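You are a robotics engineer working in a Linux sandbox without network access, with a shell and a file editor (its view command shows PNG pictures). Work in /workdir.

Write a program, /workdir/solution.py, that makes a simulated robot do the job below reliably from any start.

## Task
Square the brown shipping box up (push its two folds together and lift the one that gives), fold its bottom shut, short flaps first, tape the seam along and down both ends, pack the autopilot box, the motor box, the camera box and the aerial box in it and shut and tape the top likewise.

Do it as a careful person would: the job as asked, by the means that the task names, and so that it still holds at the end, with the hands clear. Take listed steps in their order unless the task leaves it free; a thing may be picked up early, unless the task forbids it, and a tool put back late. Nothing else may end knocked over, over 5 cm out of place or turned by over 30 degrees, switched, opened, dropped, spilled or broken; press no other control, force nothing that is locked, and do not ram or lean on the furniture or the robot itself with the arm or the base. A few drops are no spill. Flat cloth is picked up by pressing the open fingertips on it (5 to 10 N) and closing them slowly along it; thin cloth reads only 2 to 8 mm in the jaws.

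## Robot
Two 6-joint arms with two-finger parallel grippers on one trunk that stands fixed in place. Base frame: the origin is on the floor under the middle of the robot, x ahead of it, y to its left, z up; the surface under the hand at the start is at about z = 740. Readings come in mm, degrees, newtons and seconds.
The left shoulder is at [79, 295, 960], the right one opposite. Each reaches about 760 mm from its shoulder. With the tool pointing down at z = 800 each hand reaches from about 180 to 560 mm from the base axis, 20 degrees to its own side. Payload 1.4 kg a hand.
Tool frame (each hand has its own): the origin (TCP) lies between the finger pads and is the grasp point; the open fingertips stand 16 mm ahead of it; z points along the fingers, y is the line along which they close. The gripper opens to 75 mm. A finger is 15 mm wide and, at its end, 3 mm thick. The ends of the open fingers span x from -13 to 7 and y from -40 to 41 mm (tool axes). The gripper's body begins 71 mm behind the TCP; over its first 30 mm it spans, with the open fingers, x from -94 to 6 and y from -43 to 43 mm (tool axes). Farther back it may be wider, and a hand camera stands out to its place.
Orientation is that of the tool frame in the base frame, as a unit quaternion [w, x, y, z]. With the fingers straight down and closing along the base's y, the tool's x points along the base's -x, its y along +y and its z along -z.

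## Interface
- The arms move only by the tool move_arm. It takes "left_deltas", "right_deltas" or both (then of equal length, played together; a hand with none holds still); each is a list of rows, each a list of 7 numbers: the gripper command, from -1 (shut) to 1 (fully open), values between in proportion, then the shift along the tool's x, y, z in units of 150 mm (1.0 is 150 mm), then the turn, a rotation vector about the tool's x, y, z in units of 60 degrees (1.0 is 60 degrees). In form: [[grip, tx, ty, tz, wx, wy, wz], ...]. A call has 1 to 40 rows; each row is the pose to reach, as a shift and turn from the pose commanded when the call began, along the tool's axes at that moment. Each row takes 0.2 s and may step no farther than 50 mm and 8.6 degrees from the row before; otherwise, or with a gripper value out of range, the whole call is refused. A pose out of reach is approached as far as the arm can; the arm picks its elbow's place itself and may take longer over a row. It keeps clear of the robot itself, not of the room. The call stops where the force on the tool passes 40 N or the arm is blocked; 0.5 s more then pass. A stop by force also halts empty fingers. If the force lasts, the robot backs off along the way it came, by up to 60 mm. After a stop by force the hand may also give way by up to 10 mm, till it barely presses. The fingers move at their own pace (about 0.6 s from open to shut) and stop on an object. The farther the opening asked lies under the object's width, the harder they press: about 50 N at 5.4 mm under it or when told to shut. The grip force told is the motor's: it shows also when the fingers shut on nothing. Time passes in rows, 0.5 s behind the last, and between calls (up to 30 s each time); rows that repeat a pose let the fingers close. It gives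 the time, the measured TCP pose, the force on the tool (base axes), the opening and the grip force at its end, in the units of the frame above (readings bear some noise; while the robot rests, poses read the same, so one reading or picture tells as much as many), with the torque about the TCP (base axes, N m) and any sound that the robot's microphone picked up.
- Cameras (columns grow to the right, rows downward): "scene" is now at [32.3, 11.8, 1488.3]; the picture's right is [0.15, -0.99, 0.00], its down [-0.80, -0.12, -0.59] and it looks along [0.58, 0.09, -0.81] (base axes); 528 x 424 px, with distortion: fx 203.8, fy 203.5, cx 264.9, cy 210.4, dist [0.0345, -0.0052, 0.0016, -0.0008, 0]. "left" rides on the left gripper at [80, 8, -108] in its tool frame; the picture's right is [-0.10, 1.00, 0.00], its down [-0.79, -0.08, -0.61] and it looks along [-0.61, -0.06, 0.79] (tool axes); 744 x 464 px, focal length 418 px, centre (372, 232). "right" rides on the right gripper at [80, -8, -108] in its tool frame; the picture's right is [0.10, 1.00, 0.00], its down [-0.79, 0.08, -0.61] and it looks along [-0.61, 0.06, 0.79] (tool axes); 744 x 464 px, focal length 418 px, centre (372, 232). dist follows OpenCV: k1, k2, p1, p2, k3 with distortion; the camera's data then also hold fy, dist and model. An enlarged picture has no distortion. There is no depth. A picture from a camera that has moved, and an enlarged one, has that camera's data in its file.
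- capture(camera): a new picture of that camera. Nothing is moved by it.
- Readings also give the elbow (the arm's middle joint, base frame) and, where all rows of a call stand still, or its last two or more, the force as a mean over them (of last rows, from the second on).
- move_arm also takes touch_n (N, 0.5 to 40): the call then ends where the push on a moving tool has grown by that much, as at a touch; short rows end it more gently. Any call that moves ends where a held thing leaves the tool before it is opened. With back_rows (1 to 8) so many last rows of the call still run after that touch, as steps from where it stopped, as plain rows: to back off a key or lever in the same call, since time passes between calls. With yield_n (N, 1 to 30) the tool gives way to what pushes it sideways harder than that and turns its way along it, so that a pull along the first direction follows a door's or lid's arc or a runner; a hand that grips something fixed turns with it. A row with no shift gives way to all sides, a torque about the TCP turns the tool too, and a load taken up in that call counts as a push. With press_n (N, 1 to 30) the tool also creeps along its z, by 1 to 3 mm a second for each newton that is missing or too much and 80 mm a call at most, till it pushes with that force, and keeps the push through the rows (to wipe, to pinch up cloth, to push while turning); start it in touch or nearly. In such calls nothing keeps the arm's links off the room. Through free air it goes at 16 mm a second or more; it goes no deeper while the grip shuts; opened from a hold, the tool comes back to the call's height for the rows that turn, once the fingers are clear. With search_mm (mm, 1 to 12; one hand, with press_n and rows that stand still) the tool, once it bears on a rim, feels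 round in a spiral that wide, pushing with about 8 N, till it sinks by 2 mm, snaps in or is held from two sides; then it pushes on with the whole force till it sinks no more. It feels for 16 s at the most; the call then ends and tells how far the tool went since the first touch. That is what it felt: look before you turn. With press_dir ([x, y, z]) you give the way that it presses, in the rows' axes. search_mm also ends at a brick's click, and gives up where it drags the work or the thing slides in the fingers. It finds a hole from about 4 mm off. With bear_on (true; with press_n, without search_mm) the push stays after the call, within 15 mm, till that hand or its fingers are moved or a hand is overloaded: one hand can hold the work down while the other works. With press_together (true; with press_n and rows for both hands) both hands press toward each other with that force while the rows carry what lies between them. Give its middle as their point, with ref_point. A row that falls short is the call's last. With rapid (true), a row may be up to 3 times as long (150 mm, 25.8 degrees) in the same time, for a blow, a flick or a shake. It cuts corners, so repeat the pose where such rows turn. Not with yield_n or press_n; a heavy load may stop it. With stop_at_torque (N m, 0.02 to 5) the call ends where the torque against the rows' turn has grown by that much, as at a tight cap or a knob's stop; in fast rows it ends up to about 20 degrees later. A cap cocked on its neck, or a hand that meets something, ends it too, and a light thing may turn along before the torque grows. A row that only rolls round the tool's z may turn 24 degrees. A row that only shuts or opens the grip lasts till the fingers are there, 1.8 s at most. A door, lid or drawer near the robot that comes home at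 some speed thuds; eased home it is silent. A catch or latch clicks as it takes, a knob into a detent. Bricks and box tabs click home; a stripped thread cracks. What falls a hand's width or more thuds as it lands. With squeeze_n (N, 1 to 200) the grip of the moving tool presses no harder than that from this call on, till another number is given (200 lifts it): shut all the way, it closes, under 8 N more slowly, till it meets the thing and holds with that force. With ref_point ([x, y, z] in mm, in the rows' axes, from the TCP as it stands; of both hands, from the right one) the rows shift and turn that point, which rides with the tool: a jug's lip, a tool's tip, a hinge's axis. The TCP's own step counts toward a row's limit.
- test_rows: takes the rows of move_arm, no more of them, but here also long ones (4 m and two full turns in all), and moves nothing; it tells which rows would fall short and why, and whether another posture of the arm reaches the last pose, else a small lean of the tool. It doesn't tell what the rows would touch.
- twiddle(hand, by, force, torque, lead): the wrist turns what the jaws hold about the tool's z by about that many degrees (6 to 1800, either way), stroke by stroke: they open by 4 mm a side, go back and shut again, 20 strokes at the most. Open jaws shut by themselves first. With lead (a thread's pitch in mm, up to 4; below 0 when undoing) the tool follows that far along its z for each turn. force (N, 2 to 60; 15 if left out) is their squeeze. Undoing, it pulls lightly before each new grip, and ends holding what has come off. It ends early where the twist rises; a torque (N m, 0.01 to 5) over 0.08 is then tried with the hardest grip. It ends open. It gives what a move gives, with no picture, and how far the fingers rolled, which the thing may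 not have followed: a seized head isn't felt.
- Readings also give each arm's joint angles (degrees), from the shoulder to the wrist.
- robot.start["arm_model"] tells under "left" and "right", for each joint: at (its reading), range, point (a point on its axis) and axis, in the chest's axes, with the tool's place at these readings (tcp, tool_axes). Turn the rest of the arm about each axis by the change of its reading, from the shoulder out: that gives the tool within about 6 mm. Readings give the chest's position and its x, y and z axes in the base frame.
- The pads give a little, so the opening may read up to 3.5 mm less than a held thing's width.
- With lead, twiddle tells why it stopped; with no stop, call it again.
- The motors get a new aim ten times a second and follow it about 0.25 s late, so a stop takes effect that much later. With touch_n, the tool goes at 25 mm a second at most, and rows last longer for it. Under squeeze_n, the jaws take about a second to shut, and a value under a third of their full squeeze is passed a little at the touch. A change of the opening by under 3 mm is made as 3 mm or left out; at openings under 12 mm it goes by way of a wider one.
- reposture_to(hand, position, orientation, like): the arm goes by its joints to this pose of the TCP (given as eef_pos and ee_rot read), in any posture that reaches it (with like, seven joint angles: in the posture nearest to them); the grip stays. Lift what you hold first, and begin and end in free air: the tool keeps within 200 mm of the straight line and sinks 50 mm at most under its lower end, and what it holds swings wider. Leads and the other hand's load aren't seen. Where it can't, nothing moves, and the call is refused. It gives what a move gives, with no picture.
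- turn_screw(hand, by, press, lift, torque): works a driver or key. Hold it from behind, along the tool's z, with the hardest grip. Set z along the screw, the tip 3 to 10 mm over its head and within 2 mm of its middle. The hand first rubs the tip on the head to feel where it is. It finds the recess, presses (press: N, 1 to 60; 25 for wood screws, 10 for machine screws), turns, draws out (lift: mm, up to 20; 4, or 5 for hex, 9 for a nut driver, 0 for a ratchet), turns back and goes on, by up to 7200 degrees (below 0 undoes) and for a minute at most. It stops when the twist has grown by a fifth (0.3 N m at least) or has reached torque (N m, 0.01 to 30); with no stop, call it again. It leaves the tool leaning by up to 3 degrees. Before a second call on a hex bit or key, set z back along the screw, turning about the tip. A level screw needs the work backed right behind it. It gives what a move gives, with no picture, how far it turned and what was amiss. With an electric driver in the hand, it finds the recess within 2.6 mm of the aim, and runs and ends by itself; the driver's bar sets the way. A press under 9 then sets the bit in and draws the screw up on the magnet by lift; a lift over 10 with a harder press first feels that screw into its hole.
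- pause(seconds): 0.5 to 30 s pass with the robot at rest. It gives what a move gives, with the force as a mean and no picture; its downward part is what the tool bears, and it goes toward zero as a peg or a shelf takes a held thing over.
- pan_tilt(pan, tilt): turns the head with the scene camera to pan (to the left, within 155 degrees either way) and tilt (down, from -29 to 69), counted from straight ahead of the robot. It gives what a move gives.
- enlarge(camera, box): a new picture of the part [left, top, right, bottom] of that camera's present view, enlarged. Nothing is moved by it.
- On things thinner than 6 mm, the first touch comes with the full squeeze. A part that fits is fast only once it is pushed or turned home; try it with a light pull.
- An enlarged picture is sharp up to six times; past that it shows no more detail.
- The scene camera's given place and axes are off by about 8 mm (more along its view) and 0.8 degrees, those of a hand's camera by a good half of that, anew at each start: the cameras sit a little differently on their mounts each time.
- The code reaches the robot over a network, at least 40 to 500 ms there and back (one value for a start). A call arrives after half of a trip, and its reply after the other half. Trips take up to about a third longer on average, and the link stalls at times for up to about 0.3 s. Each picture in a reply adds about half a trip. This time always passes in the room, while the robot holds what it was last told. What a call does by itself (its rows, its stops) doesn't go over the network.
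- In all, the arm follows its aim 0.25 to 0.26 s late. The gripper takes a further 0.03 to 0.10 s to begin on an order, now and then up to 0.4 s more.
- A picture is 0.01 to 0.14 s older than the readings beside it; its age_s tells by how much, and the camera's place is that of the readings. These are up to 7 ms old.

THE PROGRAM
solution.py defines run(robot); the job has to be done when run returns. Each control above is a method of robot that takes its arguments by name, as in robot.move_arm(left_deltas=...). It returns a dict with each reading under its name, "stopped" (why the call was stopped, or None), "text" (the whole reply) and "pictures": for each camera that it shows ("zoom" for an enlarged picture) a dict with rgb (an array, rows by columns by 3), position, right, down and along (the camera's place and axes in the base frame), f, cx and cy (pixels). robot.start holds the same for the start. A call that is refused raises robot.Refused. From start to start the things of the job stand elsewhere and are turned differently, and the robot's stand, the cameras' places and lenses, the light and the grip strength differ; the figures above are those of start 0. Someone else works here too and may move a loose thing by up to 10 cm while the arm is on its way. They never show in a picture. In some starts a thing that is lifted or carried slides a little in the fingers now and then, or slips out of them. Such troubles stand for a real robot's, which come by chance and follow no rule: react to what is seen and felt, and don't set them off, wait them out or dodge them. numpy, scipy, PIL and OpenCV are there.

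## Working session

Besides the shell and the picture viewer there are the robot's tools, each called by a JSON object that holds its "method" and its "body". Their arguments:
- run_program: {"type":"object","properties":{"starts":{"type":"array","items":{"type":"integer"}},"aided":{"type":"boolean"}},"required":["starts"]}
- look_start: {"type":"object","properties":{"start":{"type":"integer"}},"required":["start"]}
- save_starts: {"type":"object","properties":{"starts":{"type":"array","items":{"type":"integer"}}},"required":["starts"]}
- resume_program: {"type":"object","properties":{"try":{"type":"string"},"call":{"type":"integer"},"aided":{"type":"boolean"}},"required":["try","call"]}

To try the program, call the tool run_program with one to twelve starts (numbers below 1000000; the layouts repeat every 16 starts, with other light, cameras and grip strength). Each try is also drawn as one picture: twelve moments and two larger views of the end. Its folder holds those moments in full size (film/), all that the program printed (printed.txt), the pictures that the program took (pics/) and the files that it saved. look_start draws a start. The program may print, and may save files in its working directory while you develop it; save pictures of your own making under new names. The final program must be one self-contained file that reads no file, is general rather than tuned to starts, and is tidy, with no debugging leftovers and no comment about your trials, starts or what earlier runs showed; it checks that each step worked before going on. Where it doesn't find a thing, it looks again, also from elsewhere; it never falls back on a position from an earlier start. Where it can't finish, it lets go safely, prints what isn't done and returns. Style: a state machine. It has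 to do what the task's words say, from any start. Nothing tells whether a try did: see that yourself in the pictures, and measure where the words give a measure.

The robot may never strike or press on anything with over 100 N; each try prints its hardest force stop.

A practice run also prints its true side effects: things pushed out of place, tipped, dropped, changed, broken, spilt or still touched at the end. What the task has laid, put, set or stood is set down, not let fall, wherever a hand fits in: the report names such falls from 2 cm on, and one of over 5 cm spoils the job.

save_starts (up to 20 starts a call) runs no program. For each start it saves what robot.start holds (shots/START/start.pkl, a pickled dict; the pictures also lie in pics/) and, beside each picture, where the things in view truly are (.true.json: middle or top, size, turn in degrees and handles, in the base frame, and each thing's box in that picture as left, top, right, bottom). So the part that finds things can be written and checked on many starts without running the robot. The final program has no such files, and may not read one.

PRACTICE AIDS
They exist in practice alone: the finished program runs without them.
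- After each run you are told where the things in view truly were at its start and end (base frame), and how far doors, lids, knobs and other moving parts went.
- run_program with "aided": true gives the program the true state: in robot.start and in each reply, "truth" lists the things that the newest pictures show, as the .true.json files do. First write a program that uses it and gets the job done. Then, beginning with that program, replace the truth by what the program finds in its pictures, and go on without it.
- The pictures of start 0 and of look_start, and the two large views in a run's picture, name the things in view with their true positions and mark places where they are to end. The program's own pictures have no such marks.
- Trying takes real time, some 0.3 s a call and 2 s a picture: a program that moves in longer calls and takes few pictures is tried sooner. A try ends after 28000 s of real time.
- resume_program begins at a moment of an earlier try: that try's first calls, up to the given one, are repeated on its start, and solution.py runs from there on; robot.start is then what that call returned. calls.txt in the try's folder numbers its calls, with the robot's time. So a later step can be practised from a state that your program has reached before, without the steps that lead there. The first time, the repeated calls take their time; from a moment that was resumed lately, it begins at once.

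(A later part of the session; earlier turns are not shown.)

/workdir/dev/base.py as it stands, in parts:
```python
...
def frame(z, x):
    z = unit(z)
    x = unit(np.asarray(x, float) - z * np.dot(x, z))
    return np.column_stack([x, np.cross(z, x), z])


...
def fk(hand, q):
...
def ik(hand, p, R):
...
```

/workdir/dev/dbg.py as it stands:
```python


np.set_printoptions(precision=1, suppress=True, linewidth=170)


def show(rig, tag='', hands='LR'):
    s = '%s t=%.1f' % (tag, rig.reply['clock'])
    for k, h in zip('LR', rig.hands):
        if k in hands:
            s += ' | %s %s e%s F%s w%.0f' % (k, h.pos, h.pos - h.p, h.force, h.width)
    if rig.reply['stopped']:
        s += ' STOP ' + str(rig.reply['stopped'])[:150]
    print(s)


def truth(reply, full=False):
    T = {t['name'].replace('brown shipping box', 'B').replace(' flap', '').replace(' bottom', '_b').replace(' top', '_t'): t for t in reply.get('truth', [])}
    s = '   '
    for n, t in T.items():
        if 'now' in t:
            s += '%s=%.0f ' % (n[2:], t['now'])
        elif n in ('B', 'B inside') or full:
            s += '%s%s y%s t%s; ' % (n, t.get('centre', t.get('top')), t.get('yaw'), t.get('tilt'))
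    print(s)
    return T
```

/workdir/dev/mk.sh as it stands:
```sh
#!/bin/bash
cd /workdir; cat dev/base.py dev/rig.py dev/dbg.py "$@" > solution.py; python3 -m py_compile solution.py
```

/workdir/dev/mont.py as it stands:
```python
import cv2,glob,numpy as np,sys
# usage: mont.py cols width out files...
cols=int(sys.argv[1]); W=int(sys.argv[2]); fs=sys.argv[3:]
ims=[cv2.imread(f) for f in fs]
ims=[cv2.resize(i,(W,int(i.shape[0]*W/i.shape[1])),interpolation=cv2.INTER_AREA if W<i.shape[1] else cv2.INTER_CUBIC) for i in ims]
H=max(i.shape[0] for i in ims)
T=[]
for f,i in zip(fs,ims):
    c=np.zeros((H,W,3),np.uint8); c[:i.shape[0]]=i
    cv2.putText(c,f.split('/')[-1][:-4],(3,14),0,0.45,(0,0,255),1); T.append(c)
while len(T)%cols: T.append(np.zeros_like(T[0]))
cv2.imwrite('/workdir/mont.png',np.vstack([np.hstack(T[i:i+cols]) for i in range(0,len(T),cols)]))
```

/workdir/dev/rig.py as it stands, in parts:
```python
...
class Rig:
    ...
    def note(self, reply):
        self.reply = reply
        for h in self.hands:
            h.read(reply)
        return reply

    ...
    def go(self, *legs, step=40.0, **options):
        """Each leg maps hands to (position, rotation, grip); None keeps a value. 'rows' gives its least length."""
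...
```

View /workdir/mont.png

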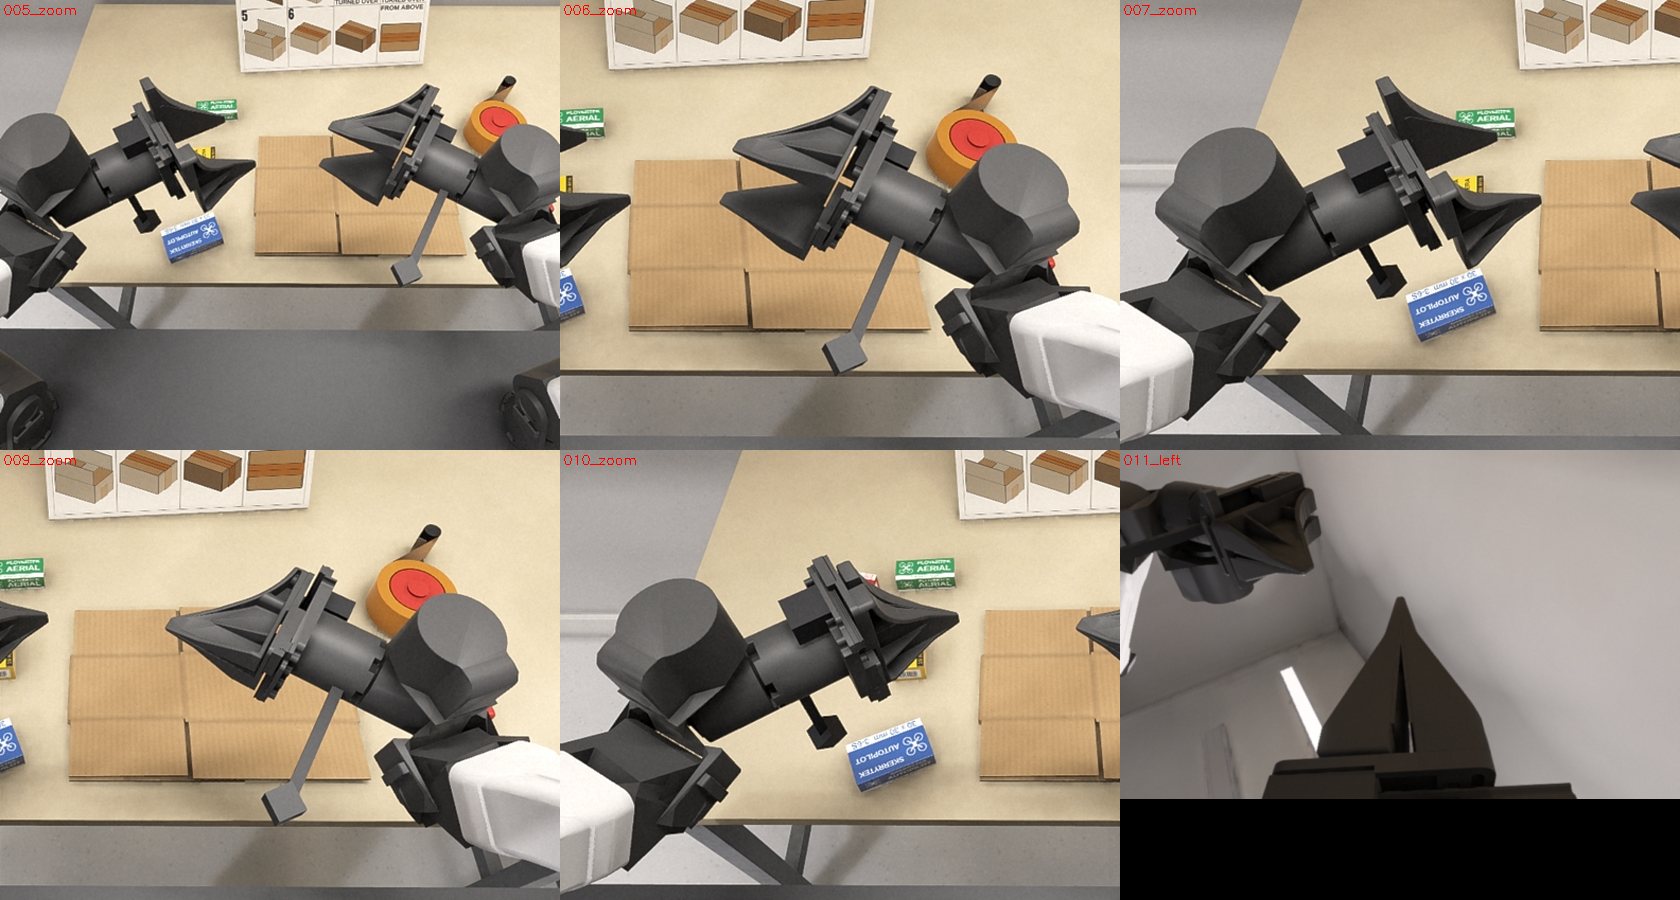

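```bash
cd /workdir; cat > dev/e1.py <<'EOF'

def run(robot):
    rig = Rig(robot); L, R = rig.hands
    robot.pan_tilt(pan=-10, tilt=60)
    def pic():
        truth(robot.enlarge(camera='scene', box=[170, 120, 370, 280]))
    RL = frame([0.25,-0.5,-0.85],[-1,0,0]); RR = frame([0.1,0.6,-0.8],[-1,0,0])
    tip = np.array([0,0,16.])
    A = np.array([433,46,740.]); C = np.array([433,-324,740.])
    def l(p): return (np.array(p)-RL@tip, RL, -1)
    def r(p): return (np.array(p)-RR@tip, RR, -1)
    rig.go({L: l(A+[0,20,120]), R: r(C+[0,-20,120])}, {L: l(A+[0,20,25]), R: r(C+[0,-20,25])})
    show(rig); print(L.pos+L.rot@tip, R.pos+R.rot@tip)
    rig.go({L: l(A+[0,20,-20])}, touch_n=4); show(rig); print(L.pos+L.rot@tip)
    rig.go({R: r(C+[0,-20,-20])}, touch_n=4); show(rig); print(R.pos+R.rot@tip)
    pic()
    robot.capture(camera='right')
    zl = (L.pos+L.rot@tip)[2]-740; zr = (R.pos+R.rot@tip)[2]-740
    rig.go({L: l(A+[0,0,zl+1]), R: r(C+[0,0,zr+1])}, step=5); show(rig)
    pic()
    rig.go({L: l(A+[0,-5,zl+1]), R: r(C+[0,8,zr+1])}, step=3); show(rig)
    pic()
    robot.capture(camera='right')
    for a in (15, 35, 60, 85):
        t = np.radians(a)
        rig.go({R: r(C+[0,8+150*(1-np.cos(t)),zr+1+150*np.sin(t)*0.9])}, step=8); show(rig)
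        pic()
    rig.go({R: (R.p+[0,-80,40],), L: (L.p+[0,20,100],)}); show(rig)
    pic()
    rig.note(robot.pause(seconds=5))
    pic()
EOF
dev/mk.sh dev/e1.py; cat > dev/last.sh <<'EOF'
#!/bin/bash
# montage of the last run's pictures: last.sh cols width [from] [to] [filter]
cd /workdir; d=$(ls -d runs/* | sort | tail -1)
python3 dev/mont.py $1 $2 $(ls $d/pics/*.png | grep -v '/000_' | grep "${5:-png}" | sed -n "${3:-1},${4:-100}p")
EOF
chmod +x dev/last.sh
```

```text
(no output)
```

{"method": "run_program", "body": {"starts": [3], "aided": true}}

```text
start 3: the program ran to its end; ended at 32 s after 23 calls; force stops 0; side effects: spares carton left is still touched; spares carton right is still touched; picture: runs/006_start3/film.png
truly, at the start (base frame, mm): brown shipping box middle [433.0, -64.0, 742.0], turned -90.0 degrees; autopilot box middle [334.0, 151.0, 755.0], turned 113.0 degrees; brown shipping box inside top [389.0, -64.0, 818.0], turned -90.0 degrees; motor box middle [576.0, 230.0, 760.0], turned 79.0 degrees; camera box middle [478.0, 144.0, 757.0], turned 5.0 degrees; aerial box middle [615.0, 132.0, 755.0], turned -86.0 degrees; brown shipping box front bottom flap middle [344.0, -64.0, 742.0], turned to 0.0 degrees (shut 90.0, open 0.0); brown shipping box left bottom flap middle [348.0, -29.0, 748.0], turned to 0.0 degrees (shut 90.0, open 0.0); brown shipping box back bottom flap middle [344.0, -214.0, 751.0], turned to 0.0 degrees (shut 90.0, open 0.0); brown shipping box left wall middle [433.0, -29.0, 748.0], turned to 2.0 degrees (shut 90.0, open 0.0); brown shipping box back wall middle [433.0, -214.0, 751.0], turned to 178.0 degrees (shut 90.0, open 0.0); brown shipping box left top flap middle [518.0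, -29.0, 748.0], turned to 0.0 degrees (shut 90.0, open 0.0); brown shipping box front top flap middle [522.0, -64.0, 742.0], turned to 0.0 degrees (shut 90.0, open 0.0); brown shipping box back top flap middle [522.0, -214.0, 751.0], turned to 0.0 degrees (shut 90.0, open 0.0)
truly, at the end (base frame, mm): brown shipping box middle [429.0, -25.0, 849.0], turned -88.0 degrees; autopilot box middle [334.0, 151.0, 755.0], turned 113.0 degrees; brown shipping box inside top [385.0, -6.0, 924.0], turned -88.0 degrees; motor box middle [576.0, 230.0, 760.0], turned 79.0 degrees; camera box middle [478.0, 144.0, 757.0], turned 5.0 degrees; aerial box middle [615.0, 132.0, 755.0], turned -86.0 degrees; brown shipping box left wall middle [428.0, 10.0, 847.0], turned to 2.1 degrees (shut 90.0, open 0.0); brown shipping box right wall middle [434.0, -204.0, 900.0], turned to 2.1 degrees (shut 90.0, open 0.0); brown shipping box left bottom flap middle [343.0, 8.0, 848.0], turned to 0.0 degrees (shut 90.0, open 0.0); brown shipping box right bottom flap middle [349.0, -205.0, 901.0], turned to -0.0 degrees (shut 90.0, open 0.0); brown shipping box left top flap middle [513.0, 12.0, 845.0], turned to 0.0 degrees (shut 90.0, open 0.0); brown shipping box back wall middle [433.0, -168.0, 897.0], turned to 177.9 degrees (shut 90.0, open 0.0); brown shipping box front bottom flap middle [340.0, -27.0, 851.0], turned to -0.0 degrees (shut 90.0, open 0.0); brown shipping box back bottom flap middle [344.0, -170.0, 899.0], turned to 0.0 degrees (shut 90.0, open 0.0); brown shipping box front top flap middle [517.0, -23.0, 848.0], turned to -0.0 degrees (shut 90.0, open 0.0); brown shipping box back top flap middle [522.0, -166.0, 896.0], turned to 0.0 degrees (shut 90.0, open 0.0)
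truly, parts that move: brown shipping box front bottom flap turns from 90 (shut) to 0 (open) degrees: 0 at the start, 0 to 0 on the way, -0 at the end; brown shipping box left bottom flap turns from 90 (shut) to 0 (open) degrees: 0 at the start, 0 to 0 on the way, 0 at the end; brown shipping box back bottom flap turns from 90 (shut) to 0 (open) degrees: 0 at the start, 0 to 0 on the way, 0 at the end; brown shipping box left wall turns from 90 (shut) to 0 (open) degrees: 2 at the start, 2 to 2.1 on the way, 2.1 at the end; brown shipping box back wall turns from 90 (shut) to 0 (open) degrees: 178 at the start, 177.9 to 178 on the way, 177.9 at the end; brown shipping box left top flap turns from 90 (shut) to 0 (open) degrees: 0 at the start, 0 to 0 on the way, 0 at the end; brown shipping box front top flap turns from 90 (shut) to 0 (open) degrees: 0 at the start, 0 to 0 on the way, -0 at the end; brown shipping box back top flap turns from 90 (shut) to 0 (open) degrees: 0 at the start, 0 to 0 on the way, 0 at the end
=0 back_t=0 back_b=0 
 t=11.7 | L [430.3  54.6 759.8] e[1.2 0.7 3. ] F[-2.7  1.5  1.1] w0 | R [ 431.1 -336.2  752.6] e[-0.3 -2.6 -2.3] F[-1.3 -0.4  0.4] w0
   B[433.0, -64.0, 742.0] y-90.0 t0; B inside[389.0, -64.0, 818.0] y-90.0 tNone; left wall=2 right wall=2 left_b=0 left_t=0 right_b=-0 back wall=178 right_t=-0 front_b=0 front_t=0 
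 t=13.4 | L [430.2  51.  758.9] e[1.1 2.1 2.1] F[-2.1  1.8  0.9] w0 | R [ 430.6 -330.6  752.2] e[-0.8 -5.  -2.7] F[ 2.5 -3.4  0.7] w0
   B[433.0, -65.0, 742.0] y-90.0 t0; B inside[389.0, -65.0, 818.0] y-90.0 tNone; left wall=2 right wall=2 left_b=0 right_b=-0 back wall=178 left_t=0 right_t=-0 back_b=0 front_b=0 front_t=0 
 t=15.9 | L [430.2  51.9 758. ] e[1.1 3.  1.2] F[-1.3  1.4  1.2] w0 | R [ 431.9 -326.4  780.9] e[ 0.5 -6.  -9. ] F[ 0.9 -3.1 -1.5] w0
   B[434.0, -63.0, 750.0] y-90.0 t4; B inside[389.0, -58.0, 827.0] y-90.0 tNone; left wall=2 right wall=2 left_b=0 right_b=-0 back wall=178 left_t=0 front_b=0 back_b=0 front_t=0 back_t=0 
 t=18.2 | L [430.3  53.4 757.5] e[1.2 4.5 0.7] F[-2.   2.5  1.9] w0 | R [ 438.3 -317.9  822.9] e[  6.9 -19.5  -9.5] F[ 0.9 -4.7 -0.5] w0
   B[436.0, -60.0, 763.0] y-89.0 t11; B inside[391.0, -47.0, 838.0] y-89.0 tNone; left wall=2 right wall=2 left_b=0 right_b=-0 left_t=0 back wall=178 front_b=0 back_b=0 front_t=0 back_t=0 
 t=20.9 | L [430.4  58.  756. ] e[ 1.3  9.1 -0.8] F[-2.   4.2  4.6] w0 | R [ 451.4 -298.6  864.6] e[ 20.  -48.   -7.2] F[  1.1 -13.4   2.4] w0
   B[440.0, -51.0, 775.0] y-86.0 t18; B inside[394.0, -31.0, 849.0] y-86.0 tNone; left wall=2 right wall=2 left_b=0 right_b=-0 left_t=0 back wall=178 front_b=-0 front_t=-0 back_b=0 back_t=0 
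 t=23.8 | L [430.5  61.7 755.9] e[ 1.4 12.8 -0.9] F[-2.2  6.   6.6] w0 | R [ 491.1 -274.3  893.1] e[ 59.7 -85.7   3.7] F[  4.5 -19.1   6.7] w0
   B[454.0, -42.0, 785.0] y-79.0 t23; B inside[404.0, -21.0, 855.0] y-79.0 tNone; left wall=2 right wall=2 right_b=-0 left_b=0 left_t=0 back wall=178 front_b=-0 back_b=0 front_t=-0 back_t=0 
 t=25.5 | L [423.   86.7 839.1] e[ -6.1  17.8 -17.7] F[-1.   2.8 -2.5] w0 | R [ 433.1 -279.5  924.5] e[  1.7 -10.9  -4.9] F[-4.3 -1.2 -0.6] w0
   B[428.0, -26.0, 849.0] y-88.0 t15; B inside[384.0, -7.0, 924.0] y-88.0 tNone; left wall=2 right wall=2 left_b=0 right_b=-0 left_t=0 back wall=178 front_b=-0 back_b=0 front_t=-0 back_t=0 
   B[429.0, -25.0, 849.0] y-88.0 t15; B inside[385.0, -7.0, 924.0] y-88.0 tNone; left wall=2 right wall=2 left_b=0 right_b=-0 left_t=0 back wall=178 front_b=-0 back_b=0 front_t=-0 back_t=0
```

```bash
cd /workdir; dev/last.sh 4 440
```

```text
(no output)
```

View /workdir/mont.png

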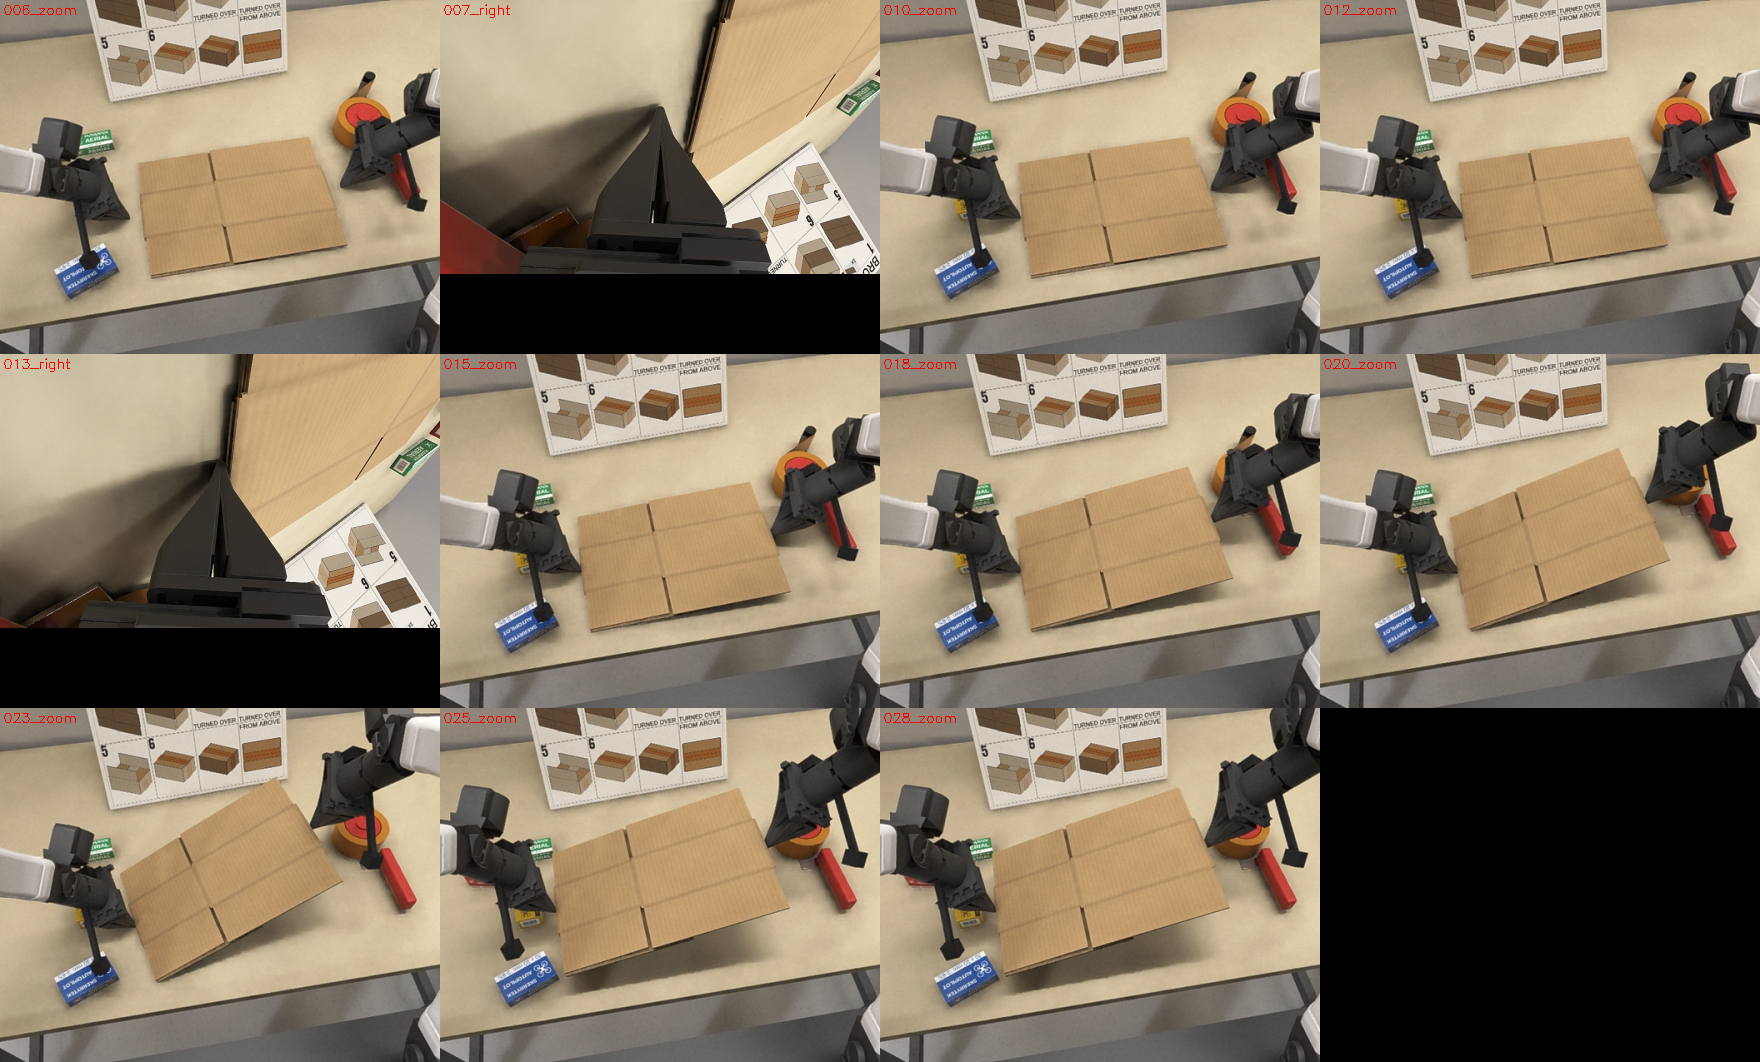

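```bash
cd /workdir; head -9 runs/006_start3/printed.txt | cut -c1-330; python3 -c "
import cv2,numpy as np
a=cv2.imread('runs/006_start3/pics/013_right.png')[0:260,300:520]; b=cv2.imread('runs/006_start3/pics/007_right.png')[0:260,340:560]
cv2.imwrite('mont.png',cv2.resize(np.hstack([a,b]),None,fx=2.5,fy=2.5,interpolation=cv2.INTER_CUBIC))"
```

```text
 t=4.2 | L [433.9  76.3 784. ] e[4.8 2.4 5.6] F[-0.4  0.2  1.8] w0 | R [ 433.7 -355.8  782.3] e[ 2.3 -2.2  4.6] F[-0.1 -0.1  1.8] w0
[438.1  68.5 770.7] [ 435.3 -346.4  769.5]
 t=6.6 | L [433.8  75.6 755.8] e[0. 0. 0.] F[-0.1  0.9  1.2] w0 | R [ 433.4 -355.9  782.4] e[ 2.  -2.3  4.7] F[-1.  -0.2  0. ] w0 STOP stopped in row 2 (left hand): the force on the tool changed by as much as was asked; the commanded pose now lies on the row's line, as far along as th
[437.9  67.8 742.5]
 t=9.1 | L [433.9  75.7 755.8] e[0.1 0.1 0. ] F[ 0.5 -0.5 -0.4] w0 | R [ 434.3 -356.2  754. ] e[0. 0. 0.] F[-0.7 -0.7  0.9] w0 STOP stopped in row 2 (right hand): the force on the tool changed by as much as was asked; the commanded pose now lies on the row's line, as far along as t
[ 436.  -346.8  741.2]
   B[433.0, -64.0, 742.0] y-90.0 t0; B inside[389.0, -64.0, 818.0] y-90.0 tNone; left wall=2 left_t=0 left_b=0 back wall=178 front_t=0 front_b=0 back_t=0 back_b=0 
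 t=11.7 | L [430.3  54.6 759.8] e[1.2 0.7 3. ] F[-2.7  1.5  1.1] w0 | R [ 431.1 -336.2  752.6] e[-0.3 -2.6 -2.3] F[-1.3 -0.4  0.4] w0
   B[433.0, -64.0, 742.0] y-90.0 t0; B inside[389.0, -64.0, 818.0] y-90.0 tNone; left wall=2 right wall=2 left_b=0 left_t=0 right_b=-0 back wall=178 right_t=-0 front_b=0 front_t=0 
```

View /workdir/mont.png

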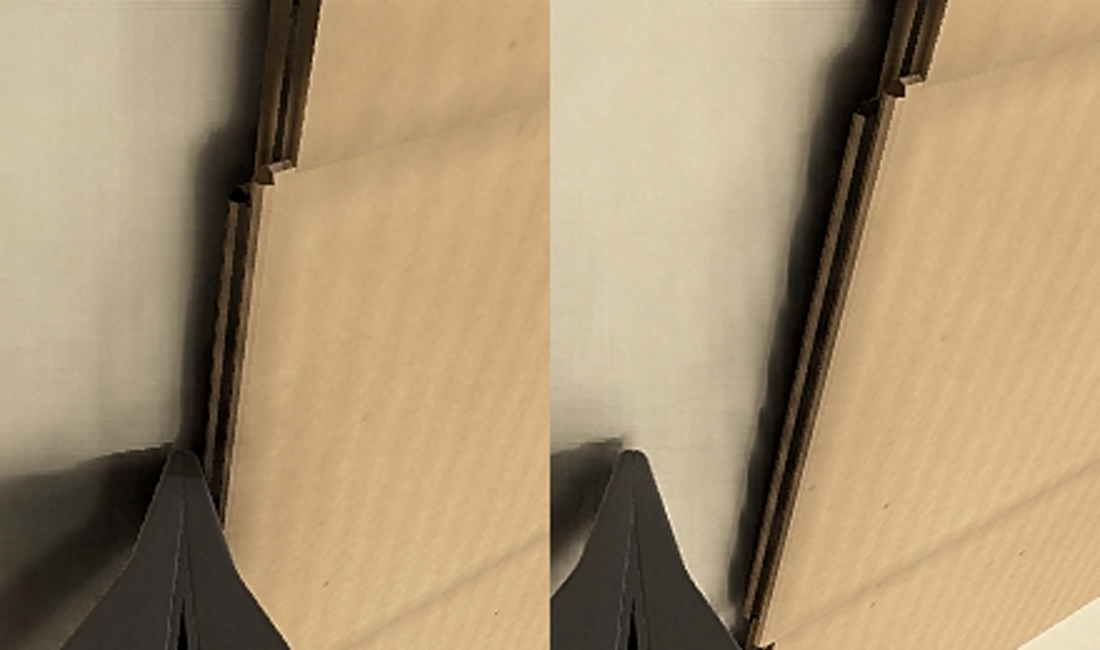

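```bash
cd /workdir; cat > dev/dbg.py <<'EOF'


import json
np.set_printoptions(precision=1, suppress=True, linewidth=170)
_LOG = open('log.txt', 'w')
_JS = open('log.jsonl', 'w')


def log(*a):
    print(*a, file=_LOG, flush=True)


def show(rig, tag='', hands='LR'):
    s = '%s t=%.1f' % (tag, rig.reply['clock'])
    for k, h in zip('LR', rig.hands):
        qc = ik(h.name, h.p, h.R)[0]
        print(json.dumps(dict(tag=tag, h=h.name, q=h.q.tolist(), qc=qc.tolist(), F=h.force.tolist(), T=h.torque.tolist())), file=_JS, flush=True)
        if k in hands:
            s += ' | %s %s e%s dq%s F%s w%.0f' % (k, np.round(h.pos), np.round(h.pos - h.p), np.round(h.q - qc), np.round(h.force), h.width)
    if rig.reply['stopped']:
        s += ' STOP ' + str(rig.reply['stopped'])[:400]
    log(s.replace('. ', ' ').replace('.]', ']').replace('  ', ' '))


def truth(reply, full=False):
    T = {t['name'].replace('brown shipping box', 'B').replace(' flap', '').replace(' bottom', '_b').replace(' top', '_t'): t for t in reply.get('truth', [])}
    s = '   '
    for n, t in sorted(T.items()):
        if 'now' in t:
            if abs(t['now']) > 0.5:
                s += '%s=%.1f ' % (n[2:], t['now'])
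        elif n == 'B' or (n == 'B inside' and 'B' not in T) or full:
            s += '%s%s y%s t%s; ' % (n, t.get('centre', t.get('top')), t.get('yaw'), t.get('tilt'))
    log(s)
    return T
EOF
cat > dev/e1.py <<'EOF'

def run(robot):
    rig = Rig(robot); L, R = rig.hands
    robot.pan_tilt(pan=-10, tilt=60)
    def pic():
        truth(robot.enlarge(camera='scene', box=[170, 120, 370, 280]))
    RL = frame([0.0,-0.62,-0.78],[-1,0,0]); RR = frame([0.0,0.62,-0.78],[-1,0,0])
    tip = np.array([0,0,16.])
    A = np.array([425,46,740.]); C = np.array([425,-324,740.])
    def l(p): return (np.array(p)-RL@tip, RL, -1)
    def r(p): return (np.array(p)-RR@tip, RR, -1)
    rig.go({L: l(A+[0,12,120]), R: r(C+[0,-12,120])}, {L: l(A+[0,12,15]), R: r(C+[0,-12,15])})
    show(rig)
    rig.go({L: l(A+[0,12,-3]), R: r(C+[0,-12,-3])}, step=5); show(rig)
    for d in (0, 15, 30, 45, 60, 75, 90):
        s = rig.go({L: l(A+[0,-d,-3]), R: r(C+[0,d,-3])}, step=5); show(rig, str(d))
        pic()
        if s: break
EOF
dev/mk.sh dev/e1.py; cat > dev/lg.sh <<'EOF'
#!/bin/bash
cd /workdir; d=$(ls -d runs/* | sort | tail -1); cat $d/log.txt
EOF
chmod +x dev/lg.sh
```

```text
(no output)
```

{"method": "run_program", "body": {"starts": [3], "aided": true}}

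```text
start 3: the program ran to its end; ended at 18 s after 17 calls; force stops 0; side effects: spares carton right is still touched; spares carton is still touched; picture: runs/007_start3/film.png
truly, at the start (base frame, mm): brown shipping box middle [433.0, -64.0, 742.0], turned -90.0 degrees; autopilot box middle [334.0, 151.0, 755.0], turned 113.0 degrees; brown shipping box inside top [389.0, -64.0, 818.0], turned -90.0 degrees; motor box middle [576.0, 230.0, 760.0], turned 79.0 degrees; camera box middle [478.0, 144.0, 757.0], turned 5.0 degrees; aerial box middle [615.0, 132.0, 755.0], turned -86.0 degrees; brown shipping box front bottom flap middle [344.0, -64.0, 742.0], turned to 0.0 degrees (shut 90.0, open 0.0); brown shipping box left bottom flap middle [348.0, -29.0, 748.0], turned to 0.0 degrees (shut 90.0, open 0.0); brown shipping box back bottom flap middle [344.0, -214.0, 751.0], turned to 0.0 degrees (shut 90.0, open 0.0); brown shipping box left wall middle [433.0, -29.0, 748.0], turned to 2.0 degrees (shut 90.0, open 0.0); brown shipping box back wall middle [433.0, -214.0, 751.0], turned to 178.0 degrees (shut 90.0, open 0.0); brown shipping box left top flap middle [518.0, -29.0, 748.0], turned to 0.0 degrees (shut 90.0, open 0.0); brown shipping box front top flap middle [522.0, -64.0, 742.0], turned to 0.0 degrees (shut 90.0, open 0.0); brown shipping box back top flap middle [522.0, -214.0, 751.0], turned to 0.0 degrees (shut 90.0, open 0.0)
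truly, at the end (base frame, mm): brown shipping box middle [433.0, -67.0, 745.0], turned -89.0 degrees; autopilot box middle [334.0, 151.0, 755.0], turned 113.0 degrees; brown shipping box inside top [389.0, -69.0, 822.0], turned -89.0 degrees; motor box middle [576.0, 230.0, 760.0], turned 79.0 degrees; camera box middle [478.0, 144.0, 757.0], turned 5.0 degrees; aerial box middle [615.0, 132.0, 755.0], turned -86.0 degrees; brown shipping box left wall middle [433.0, -32.0, 752.0], turned to 2.0 degrees (shut 90.0, open 0.0); brown shipping box right wall middle [435.0, -252.0, 744.0], turned to 2.0 degrees (shut 90.0, open 0.0); brown shipping box left bottom flap middle [348.0, -33.0, 753.0], turned to 0.0 degrees (shut 90.0, open 0.0); brown shipping box back wall middle [435.0, -217.0, 751.0], turned to 178.0 degrees (shut 90.0, open 0.0); brown shipping box right bottom flap middle [350.0, -253.0, 745.0], turned to -0.0 degrees (shut 90.0, open 0.0); brown shipping box left top flap middle [517.0, -31.0, 752.0], turned to 0.0 degrees (shut 90.0, open 0.0); brown shipping box front bottom flap middle [344.0, -68.0, 746.0], turned to 0.0 degrees (shut 90.0, open 0.0); brown shipping box back top flap middle [524.0, -216.0, 751.0], turned to 0.0 degrees (shut 90.0, open 0.0); brown shipping box back bottom flap middle [346.0, -218.0, 752.0], turned to 0.0 degrees (shut 90.0, open 0.0); brown shipping box front top flap middle [522.0, -66.0, 745.0], turned to 0.1 degrees (shut 90.0, open 0.0)
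truly, parts that move: brown shipping box front bottom flap turns from 90 (shut) to 0 (open) degrees: 0 at the start, 0 to 0 on the way, 0 at the end; brown shipping box left bottom flap turns from 90 (shut) to 0 (open) degrees: 0 at the start, 0 to 0 on the way, 0 at the end; brown shipping box back bottom flap turns from 90 (shut) to 0 (open) degrees: 0 at the start, 0 to 0 on the way, 0 at the end; brown shipping box left wall turns from 90 (shut) to 0 (open) degrees: 2 at the start, 2 to 2 on the way, 2 at the end; brown shipping box back wall turns from 90 (shut) to 0 (open) degrees: 178 at the start, 178 to 178 on the way, 178 at the end; brown shipping box left top flap turns from 90 (shut) to 0 (open) degrees: 0 at the start, 0 to 0 on the way, 0 at the end; brown shipping box front top flap turns from 90 (shut) to 0 (open) degrees: 0 at the start, 0 to 0.1 on the way, 0.1 at the end; brown shipping box back top flap turns from 90 (shut) to 0 (open) degrees: 0 at the start, 0 to 0 on the way, 0 at the end
```

```bash
cd /workdir; dev/lg.sh; dev/last.sh 4 380
```

```text
 t=4.0 | L [431 69 772] e[6 1 5] dq[-0 -0 -1 1 1 -0] F[1 1 1] w0 | R [ 426 -349 771] e[ 1 -3 4] dq[-0 -0 -0 0 0 -0] F[ 0 -0 2] w0
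 t=5.5 | L [429 69 754] e[4 1 4] dq[-0 -1 -0 0 1 -0] F[-1 1 3] w0 | R [ 426 -348 763] e[ 1 -2 13] dq[-0 -2 -0 2 0 -0] F[-4 2 4] w0
0 t=6.8 | L [427 59 754] e[2 3 4] dq[-0 -1 0 0 0 -0] F[-2 2 2] w0 | R [ 431 -341 761] e[ 6 -7 11] dq[-1 -1 -1 1 -1 -1] F[ 0 -3 5] w0
   B[433.0, -64.0, 742.0] y-90.0 t0; back wall=178.0 left wall=2.0 
15 t=8.5 | L [428 50 754] e[3 9 5] dq[-1 -1 0 1 0 -1] F[-3 5 4] w0 | R [ 436 -332 756] e[ 11 -13  6] dq[-1 -1 -1 -1 -0 -1] F[ 2 -4 4] w0
   B[433.0, -67.0, 742.0] y-90.0 t0; back wall=178.0 left wall=2.0 
30 t=10.2 | L [428 48 755] e[ 3 22 5] dq[-2 -2 1 3 1 -1] F[-4 9 6] w0 | R [ 437 -330 753] e[ 12 -26  3] dq[-3 -1 -2 -0 2 -2] F[ 2 -9 5] w0
   B[432.0, -67.0, 744.0] y-89.0 t1; back wall=178.0 left wall=2.0 
45 t=11.9 | L [428 46 755] e[ 2 35 6] dq[-3 -2 1 6 3 -2] F[-5 15 9] w0 | R [ 437 -329 753] e[ 12 -40  4] dq[-4 -1 -2 -0 4 -2] F[ 1 -12  7] w0
   B[433.0, -67.0, 744.0] y-89.0 t1; back wall=178.0 left wall=2.0 
60 t=13.6 | L [427 44 756] e[ 2 48 6] dq[-4 -3 1 8 4 -3] F[-5 18 12] w0 | R [ 438 -328 753] e[ 12 -54  4] dq[-5 -2 -2 0 7 -3] F[ 0 -16  8] w0
   B[433.0, -67.0, 745.0] y-89.0 t1; back wall=178.0 left wall=2.0 
75 t=15.5 | L [427 43 756] e[ 2 62 6] dq[-5 -4 1 11 5 -4] F[-6 23 15] w0 | R [ 438 -327 753] e[ 13 -68  4] dq[-6 -2 -2 1 10 -4] F[ -2 -20  9] w0
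   B[433.0, -67.0, 745.0] y-89.0 t1; back wall=178.0 left wall=2.0 
90 t=17.2 | L [428 41 756] e[ 2 75 7] dq[-6 -4 1 14 7 -5] F[-6 25 18] w0 | R [ 438 -326 754] e[ 13 -82  4] dq[-7 -3 -2 2 13 -5] F[ -2 -23 14] w0
   B[433.0, -67.0, 745.0] y-89.0 t1; back wall=178.0 left wall=2.0 
```

View /workdir/mont.png

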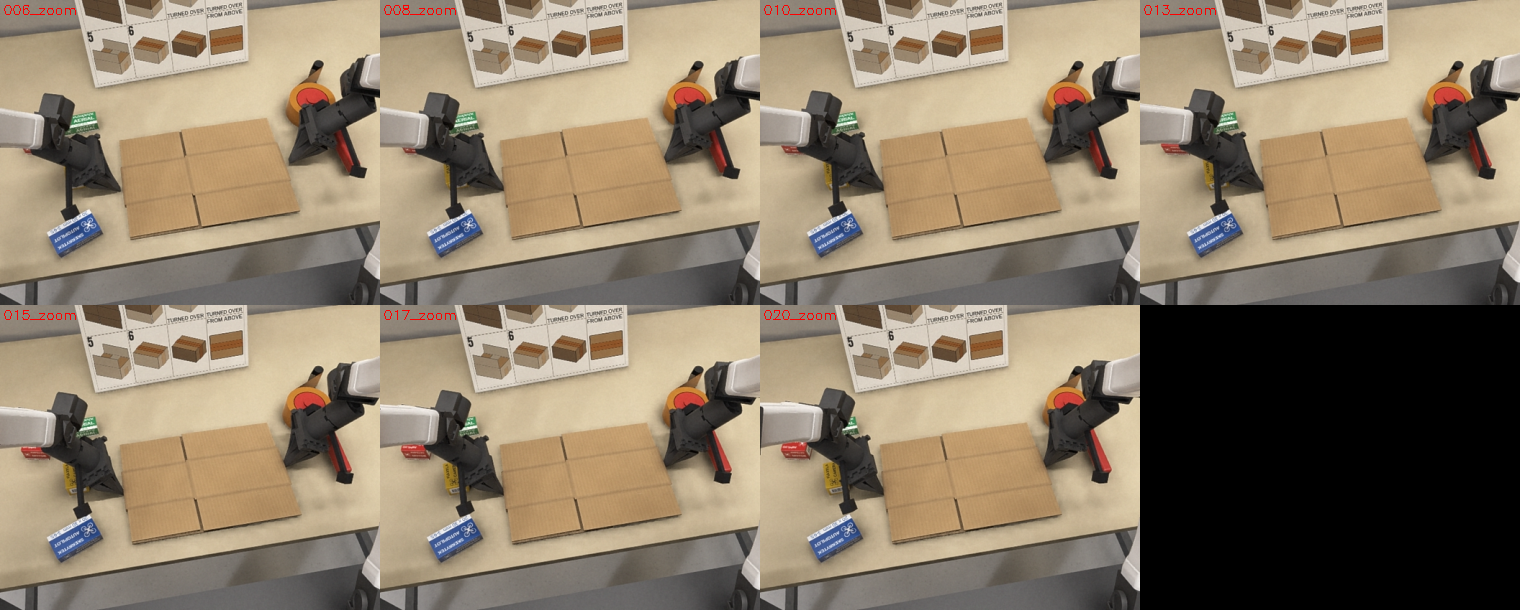

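```bash
cd /workdir; cat >> dev/base.py <<'EOF'


def jacobian(hand, q):
    p, R, _ = fk(hand, q)
    J = np.zeros((6, 6))
    for j in range(6):
        p1, R1, _ = fk(hand, q + 0.01 * np.eye(6)[j])
        J[:3, j] = (p1 - p) / 1000 / np.radians(0.01)
        J[3:, j] = Rot.from_matrix(R1 @ R.T).as_rotvec() / np.radians(0.01)
    return J
EOF
cat > dev/kp.py <<'EOF'
import sys,json; sys.path.insert(0,'dev')
from base import *
np.set_printoptions(precision=2, suppress=True, linewidth=150)
X=[];Y=[]
for f in sys.argv[1:]:
  for l in open(f):
    d=json.loads(l); q=np.array(d['q']); tau=jacobian(d['h'],q).T@np.r_[d['F'],d['T']]
    dq=np.radians(q-d['qc']); X.append(dq);Y.append(tau)
    print(d['h'][0],np.degrees(dq),tau)
X=np.array(X);Y=np.array(Y)
print((X*Y).sum(0)/(X*X).sum(0))
EOF
python3 dev/kp.py runs/007_start3/log.jsonl
```

```text
l [-0.15 -0.44 -0.78  0.53  0.61 -0.18] [-0.36 -0.56 -0.37 -0.05 -0.01  0.03]
r [-0.13 -0.45 -0.44  0.43  0.36 -0.08] [ 0.   -0.71 -0.26  0.25 -0.16  0.08]
l [-0.15 -0.57 -0.39  0.47  0.61 -0.18] [-0.09 -0.82 -0.1   0.24 -0.24  0.06]
r [-0.13 -1.72 -0.24  1.6   0.06 -0.18] [ 0.34 -1.01  0.53  0.84 -0.25  0.08]
l [-0.37 -0.91  0.33  0.26  0.25 -0.2 ] [-0.07 -0.17  0.59  0.49 -0.16 -0.05]
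r [-0.93 -1.05 -1.09  1.33 -0.75 -0.87] [-1.27 -2.71 -1.79 -0.64  0.09 -0.26]
l [-1.12 -1.04  0.44  1.08  0.16 -0.61] [-1.08 -0.54  0.95  0.83 -0.09 -0.16]
r [-1.33 -0.91 -1.06 -0.67 -0.21 -1.37] [-1.7  -2.44 -2.05 -0.87  0.2  -0.23]
l [-2.34 -1.57  0.66  3.43  1.25 -1.35] [-2.17 -1.29  1.17  1.26 -0.01 -0.25]
r [-2.58 -0.69 -1.8  -0.42  1.9  -1.65] [-3.36 -2.85 -2.38 -0.71  0.62 -0.31]
l [-3.4  -2.31  0.98  5.7   2.52 -2.4 ] [-4.11 -1.79  1.59  1.79  0.44 -0.45]
r [-3.66 -1.38 -1.63 -0.43  4.47 -2.3 ] [-4.56 -3.38 -2.66 -0.62  1.1  -0.39]
l [-4.42 -2.94  1.22  8.2   3.76 -3.16] [-5.49 -2.78  1.48  2.11  0.65 -0.6 ]
r [-4.58 -1.97 -1.76  0.01  7.39 -3.  ] [-6.07 -3.94 -2.92 -0.57  1.68 -0.53]
l [-5.29 -3.57  1.48 10.73  5.3  -4.25] [-6.53 -3.62  1.88  2.84  0.85 -0.8 ]
r [-5.72 -2.26 -2.18  0.9   9.96 -3.77] [-7.33 -3.79 -2.38 -0.16  2.32 -0.7 ]
l [-6.11 -4.02  1.47 13.57  6.92 -5.06] [-7.26 -4.39  1.85  3.23  1.04 -0.91]
r [-6.68 -2.75 -2.22  1.73 12.88 -4.67] [-8.67 -5.74 -3.58 -0.23  2.67 -0.84]
[71.44 73.55 80.67 14.72 11.76 10.48]
```

```bash
cd /workdir; cat >> dev/base.py <<'EOF'


STIFFNESS = np.array([80, 80, 80, 10, 10, 10.0])
TIP = np.array([0, 0, 16.0])


def loaded(hand, p, R, force, at=TIP):
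    """The pose to command so that the tool rests at (p, R) while its point `at` pushes with `force`."""
    q = ik(hand, p, R)[0]
    wrench = np.r_[force, np.cross(R @ at / 1000, force)]
    return fk(hand, q + np.degrees(jacobian(hand, q).T @ wrench / STIFFNESS))[:2]
EOF
cat > dev/e1.py <<'EOF'

def run(robot):
    rig = Rig(robot); L, R = rig.hands
    robot.pan_tilt(pan=-10, tilt=60)
    def pic():
        truth(robot.enlarge(camera='scene', box=[170, 120, 370, 280]))
    RL = frame([0.0,-0.6,-0.8],[-1,0,0]); RR = frame([0.0,0.6,-0.8],[-1,0,0])
    A = np.array([410,46,740.]); C = np.array([410,-324,740.])
    def l(p, F=(0,0,0)): return loaded('left', np.array(p)-RL@TIP, RL, np.array(F,float)) + (-1,)
    def r(p, F=(0,0,0)): return loaded('right', np.array(p)-RR@TIP, RR, np.array(F,float)) + (-1,)
    rig.go({L: l(A+[0,12,120]), R: r(C+[0,-12,120])}, {L: l(A+[0,12,15]), R: r(C+[0,-12,15])})
    rig.go({L: l(A+[0,12,-3]), R: r(C+[0,-12,-3])}, step=5); show(rig)
    for f in (3, 10, 16, 22, 28, 34, 38):
        s = rig.go({L: l(A+[0,0,0],[0,-f,0]), R: r(C+[0,0,0],[0,f,0])}, step=5); show(rig, str(f))
        pic()
        if s: break
EOF
dev/mk.sh dev/e1.py
```

```text
(no output)
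```

{"method": "run_program", "body": {"starts": [3], "aided": true}}

```text
start 3: the program ran to its end; ended at 21 s after 17 calls; force stops 0; side effects: spares carton is still touched; spares carton left is still touched; spares carton right is still touched; picture: runs/008_start3/film.png
truly, at the start (base frame, mm): brown shipping box middle [433.0, -64.0, 742.0], turned -90.0 degrees; autopilot box middle [334.0, 151.0, 755.0], turned 113.0 degrees; brown shipping box inside top [389.0, -64.0, 818.0], turned -90.0 degrees; motor box middle [576.0, 230.0, 760.0], turned 79.0 degrees; camera box middle [478.0, 144.0, 757.0], turned 5.0 degrees; aerial box middle [615.0, 132.0, 755.0], turned -86.0 degrees; brown shipping box front bottom flap middle [344.0, -64.0, 742.0], turned to 0.0 degrees (shut 90.0, open 0.0); brown shipping box left bottom flap middle [348.0, -29.0, 748.0], turned to 0.0 degrees (shut 90.0, open 0.0); brown shipping box back bottom flap middle [344.0, -214.0, 751.0], turned to 0.0 degrees (shut 90.0, open 0.0); brown shipping box left wall middle [433.0, -29.0, 748.0], turned to 2.0 degrees (shut 90.0, open 0.0); brown shipping box back wall middle [433.0, -214.0, 751.0], turned to 178.0 degrees (shut 90.0, open 0.0); brown shipping box left top flap middle [518.0, -29.0, 748.0], turned to 0.0 degrees (shut 90.0, open 0.0); brown shipping box front top flap middle [522.0, -64.0, 742.0], turned to 0.0 degrees (shut 90.0, open 0.0); brown shipping box back top flap middle [522.0, -214.0, 751.0], turned to 0.0 degrees (shut 90.0, open 0.0)
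truly, at the end (base frame, mm): brown shipping box middle [434.0, -65.0, 742.0], turned -89.0 degrees; autopilot box middle [334.0, 151.0, 755.0], turned 113.0 degrees; brown shipping box inside top [390.0, -65.0, 819.0], turned -89.0 degrees; motor box middle [576.0, 230.0, 760.0], turned 79.0 degrees; camera box middle [478.0, 144.0, 757.0], turned 5.0 degrees; aerial box middle [615.0, 132.0, 755.0], turned -86.0 degrees; brown shipping box left wall middle [434.0, -30.0, 749.0], turned to 2.6 degrees (shut 90.0, open 0.0); brown shipping box right wall middle [436.0, -250.0, 745.0], turned to 2.6 degrees (shut 90.0, open 0.0); brown shipping box right bottom flap middle [351.0, -251.0, 745.0], turned to -0.0 degrees (shut 90.0, open 0.0); brown shipping box left bottom flap middle [349.0, -30.0, 749.0], turned to 0.0 degrees (shut 90.0, open 0.0); brown shipping box back wall middle [435.0, -215.0, 752.0], turned to 177.4 degrees (shut 90.0, open 0.0); brown shipping box back bottom flap middle [347.0, -215.0, 752.0], turned to 0.0 degrees (shut 90.0, open 0.0); brown shipping box left top flap middle [519.0, -29.0, 749.0], turned to 0.0 degrees (shut 90.0, open 0.0); brown shipping box front bottom flap middle [345.0, -66.0, 742.0], turned to 0.1 degrees (shut 90.0, open 0.0); brown shipping box front top flap middle [523.0, -64.0, 742.0], turned to 0.0 degrees (shut 90.0, open 0.0); brown shipping box back top flap middle [524.0, -214.0, 752.0], turned to 0.0 degrees (shut 90.0, open 0.0)
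truly, parts that move: brown shipping box front bottom flap turns from 90 (shut) to 0 (open) degrees: 0 at the start, 0 to 0.1 on the way, 0.1 at the end; brown shipping box left bottom flap turns from 90 (shut) to 0 (open) degrees: 0 at the start, 0 to 0 on the way, 0 at the end; brown shipping box back bottom flap turns from 90 (shut) to 0 (open) degrees: 0 at the start, 0 to 0 on the way, 0 at the end; brown shipping box left wall turns from 90 (shut) to 0 (open) degrees: 2 at the start, 2 to 2.6 on the way, 2.6 at the end; brown shipping box back wall turns from 90 (shut) to 0 (open) degrees: 178 at the start, 177.4 to 178 on the way, 177.4 at the end; brown shipping box left top flap turns from 90 (shut) to 0 (open) degrees: 0 at the start, 0 to 0 on the way, 0 at the end; brown shipping box front top flap turns from 90 (shut) to 0 (open) degrees: 0 at the start, 0 to 0 on the way, 0 at the end; brown shipping box back top flap turns from 90 (shut) to 0 (open) degrees: 0 at the start, 0 to 0 on the way, 0 at the end
```

```bash
cd /workdir; dev/lg.sh; dev/last.sh 4 380
```

```text
 t=5.5 | L [414 69 754] e[4 1 4] dq[-0 -0 -1 1 0 -0] F[-1 1 2] w0 | R [ 410 -348 754] e[ 0 -3 4] dq[-0 -1 -0 1 1 -0] F[ 0 -0 2] w0
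3 t=7.4 | L [411 51 757] e[ 0 7 -2] dq[-1 -0 0 1 1 -0] F[-1 3 1] w0 | R [ 408 -329 754] e[ 1 -8 -3] dq[-1 0 -0 -0 1 -1] F[ 2 -4 -1] w0
   B[433.0, -65.0, 742.0] y-90.0 t0; back wall=178.0 left wall=2.0 
10 t=9.9 | L [411 50 758] e[ 1 31 -19] dq[-2 0 1 4 6 -2] F[-1 10 0] w0 | R [ 409 -327 755] e[ 8 -34 -14] dq[-2 -0 -1 -4 7 -2] F[ 1 -9 -1] w0
   B[433.0, -65.0, 742.0] y-90.0 t0; back wall=178.0 left wall=2.0 
16 t=12.2 | L [412 48 758] e[ 4 50 -33] dq[-4 1 1 6 10 -3] F[-0 13 0] w0 | R [ 410 -326 756] e[ 15 -55 -25] dq[-4 -1 -1 -6 11 -3] F[ 1 -15 -1] w0
   B[434.0, -65.0, 742.0] y-90.0 t0; back wall=178.0 left wall=2.0 
22 t=14.6 | L [412 46 759] e[ 8 67 -49] dq[-5 1 2 8 14 -4] F[-1 20 -1] w0 | R [ 409 -325 756] e[ 18 -75 -38] dq[-5 -1 -2 -8 16 -5] F[ 0 -20 -0] w0
   B[434.0, -65.0, 742.0] y-90.0 t0; back wall=178.0 left wall=2.0 
28 t=16.9 | L [411 45 760] e[ 14 84 -65] dq[-6 1 3 11 18 -5] F[-0 25 -0] w0 | R [ 410 -323 757] e[ 23 -92 -50] dq[ -6 -1 -2 -10 21 -6] F[ -0 -25 -0] w0
   B[434.0, -65.0, 742.0] y-90.0 t0; back wall=178.0 left wall=2.0 
34 t=19.0 | L [412 43 760] e[ 22 98 -81] dq[-8 1 3 13 22 -7] F[ 3 31 -1] w0 | R [ 410 -322 757] e[ 26 -108 -64] dq[ -8 -2 -3 -13 25 -6] F[ 0 -31 -0] w0
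   B[434.0, -65.0, 742.0] y-90.0 t0; back wall=177.8 left wall=2.2 
38 t=20.8 | L [412 42 761] e[ 28 107 -92] dq[-9 2 3 14 24 -7] F[-2 34 -1] w0 | R [ 410 -320 758] e[ 26 -117 -73] dq[ -9 -2 -3 -14 28 -8] F[ -0 -33 -0] w0
   B[434.0, -65.0, 742.0] y-89.0 t0; back wall=177.4 left wall=2.6 
```

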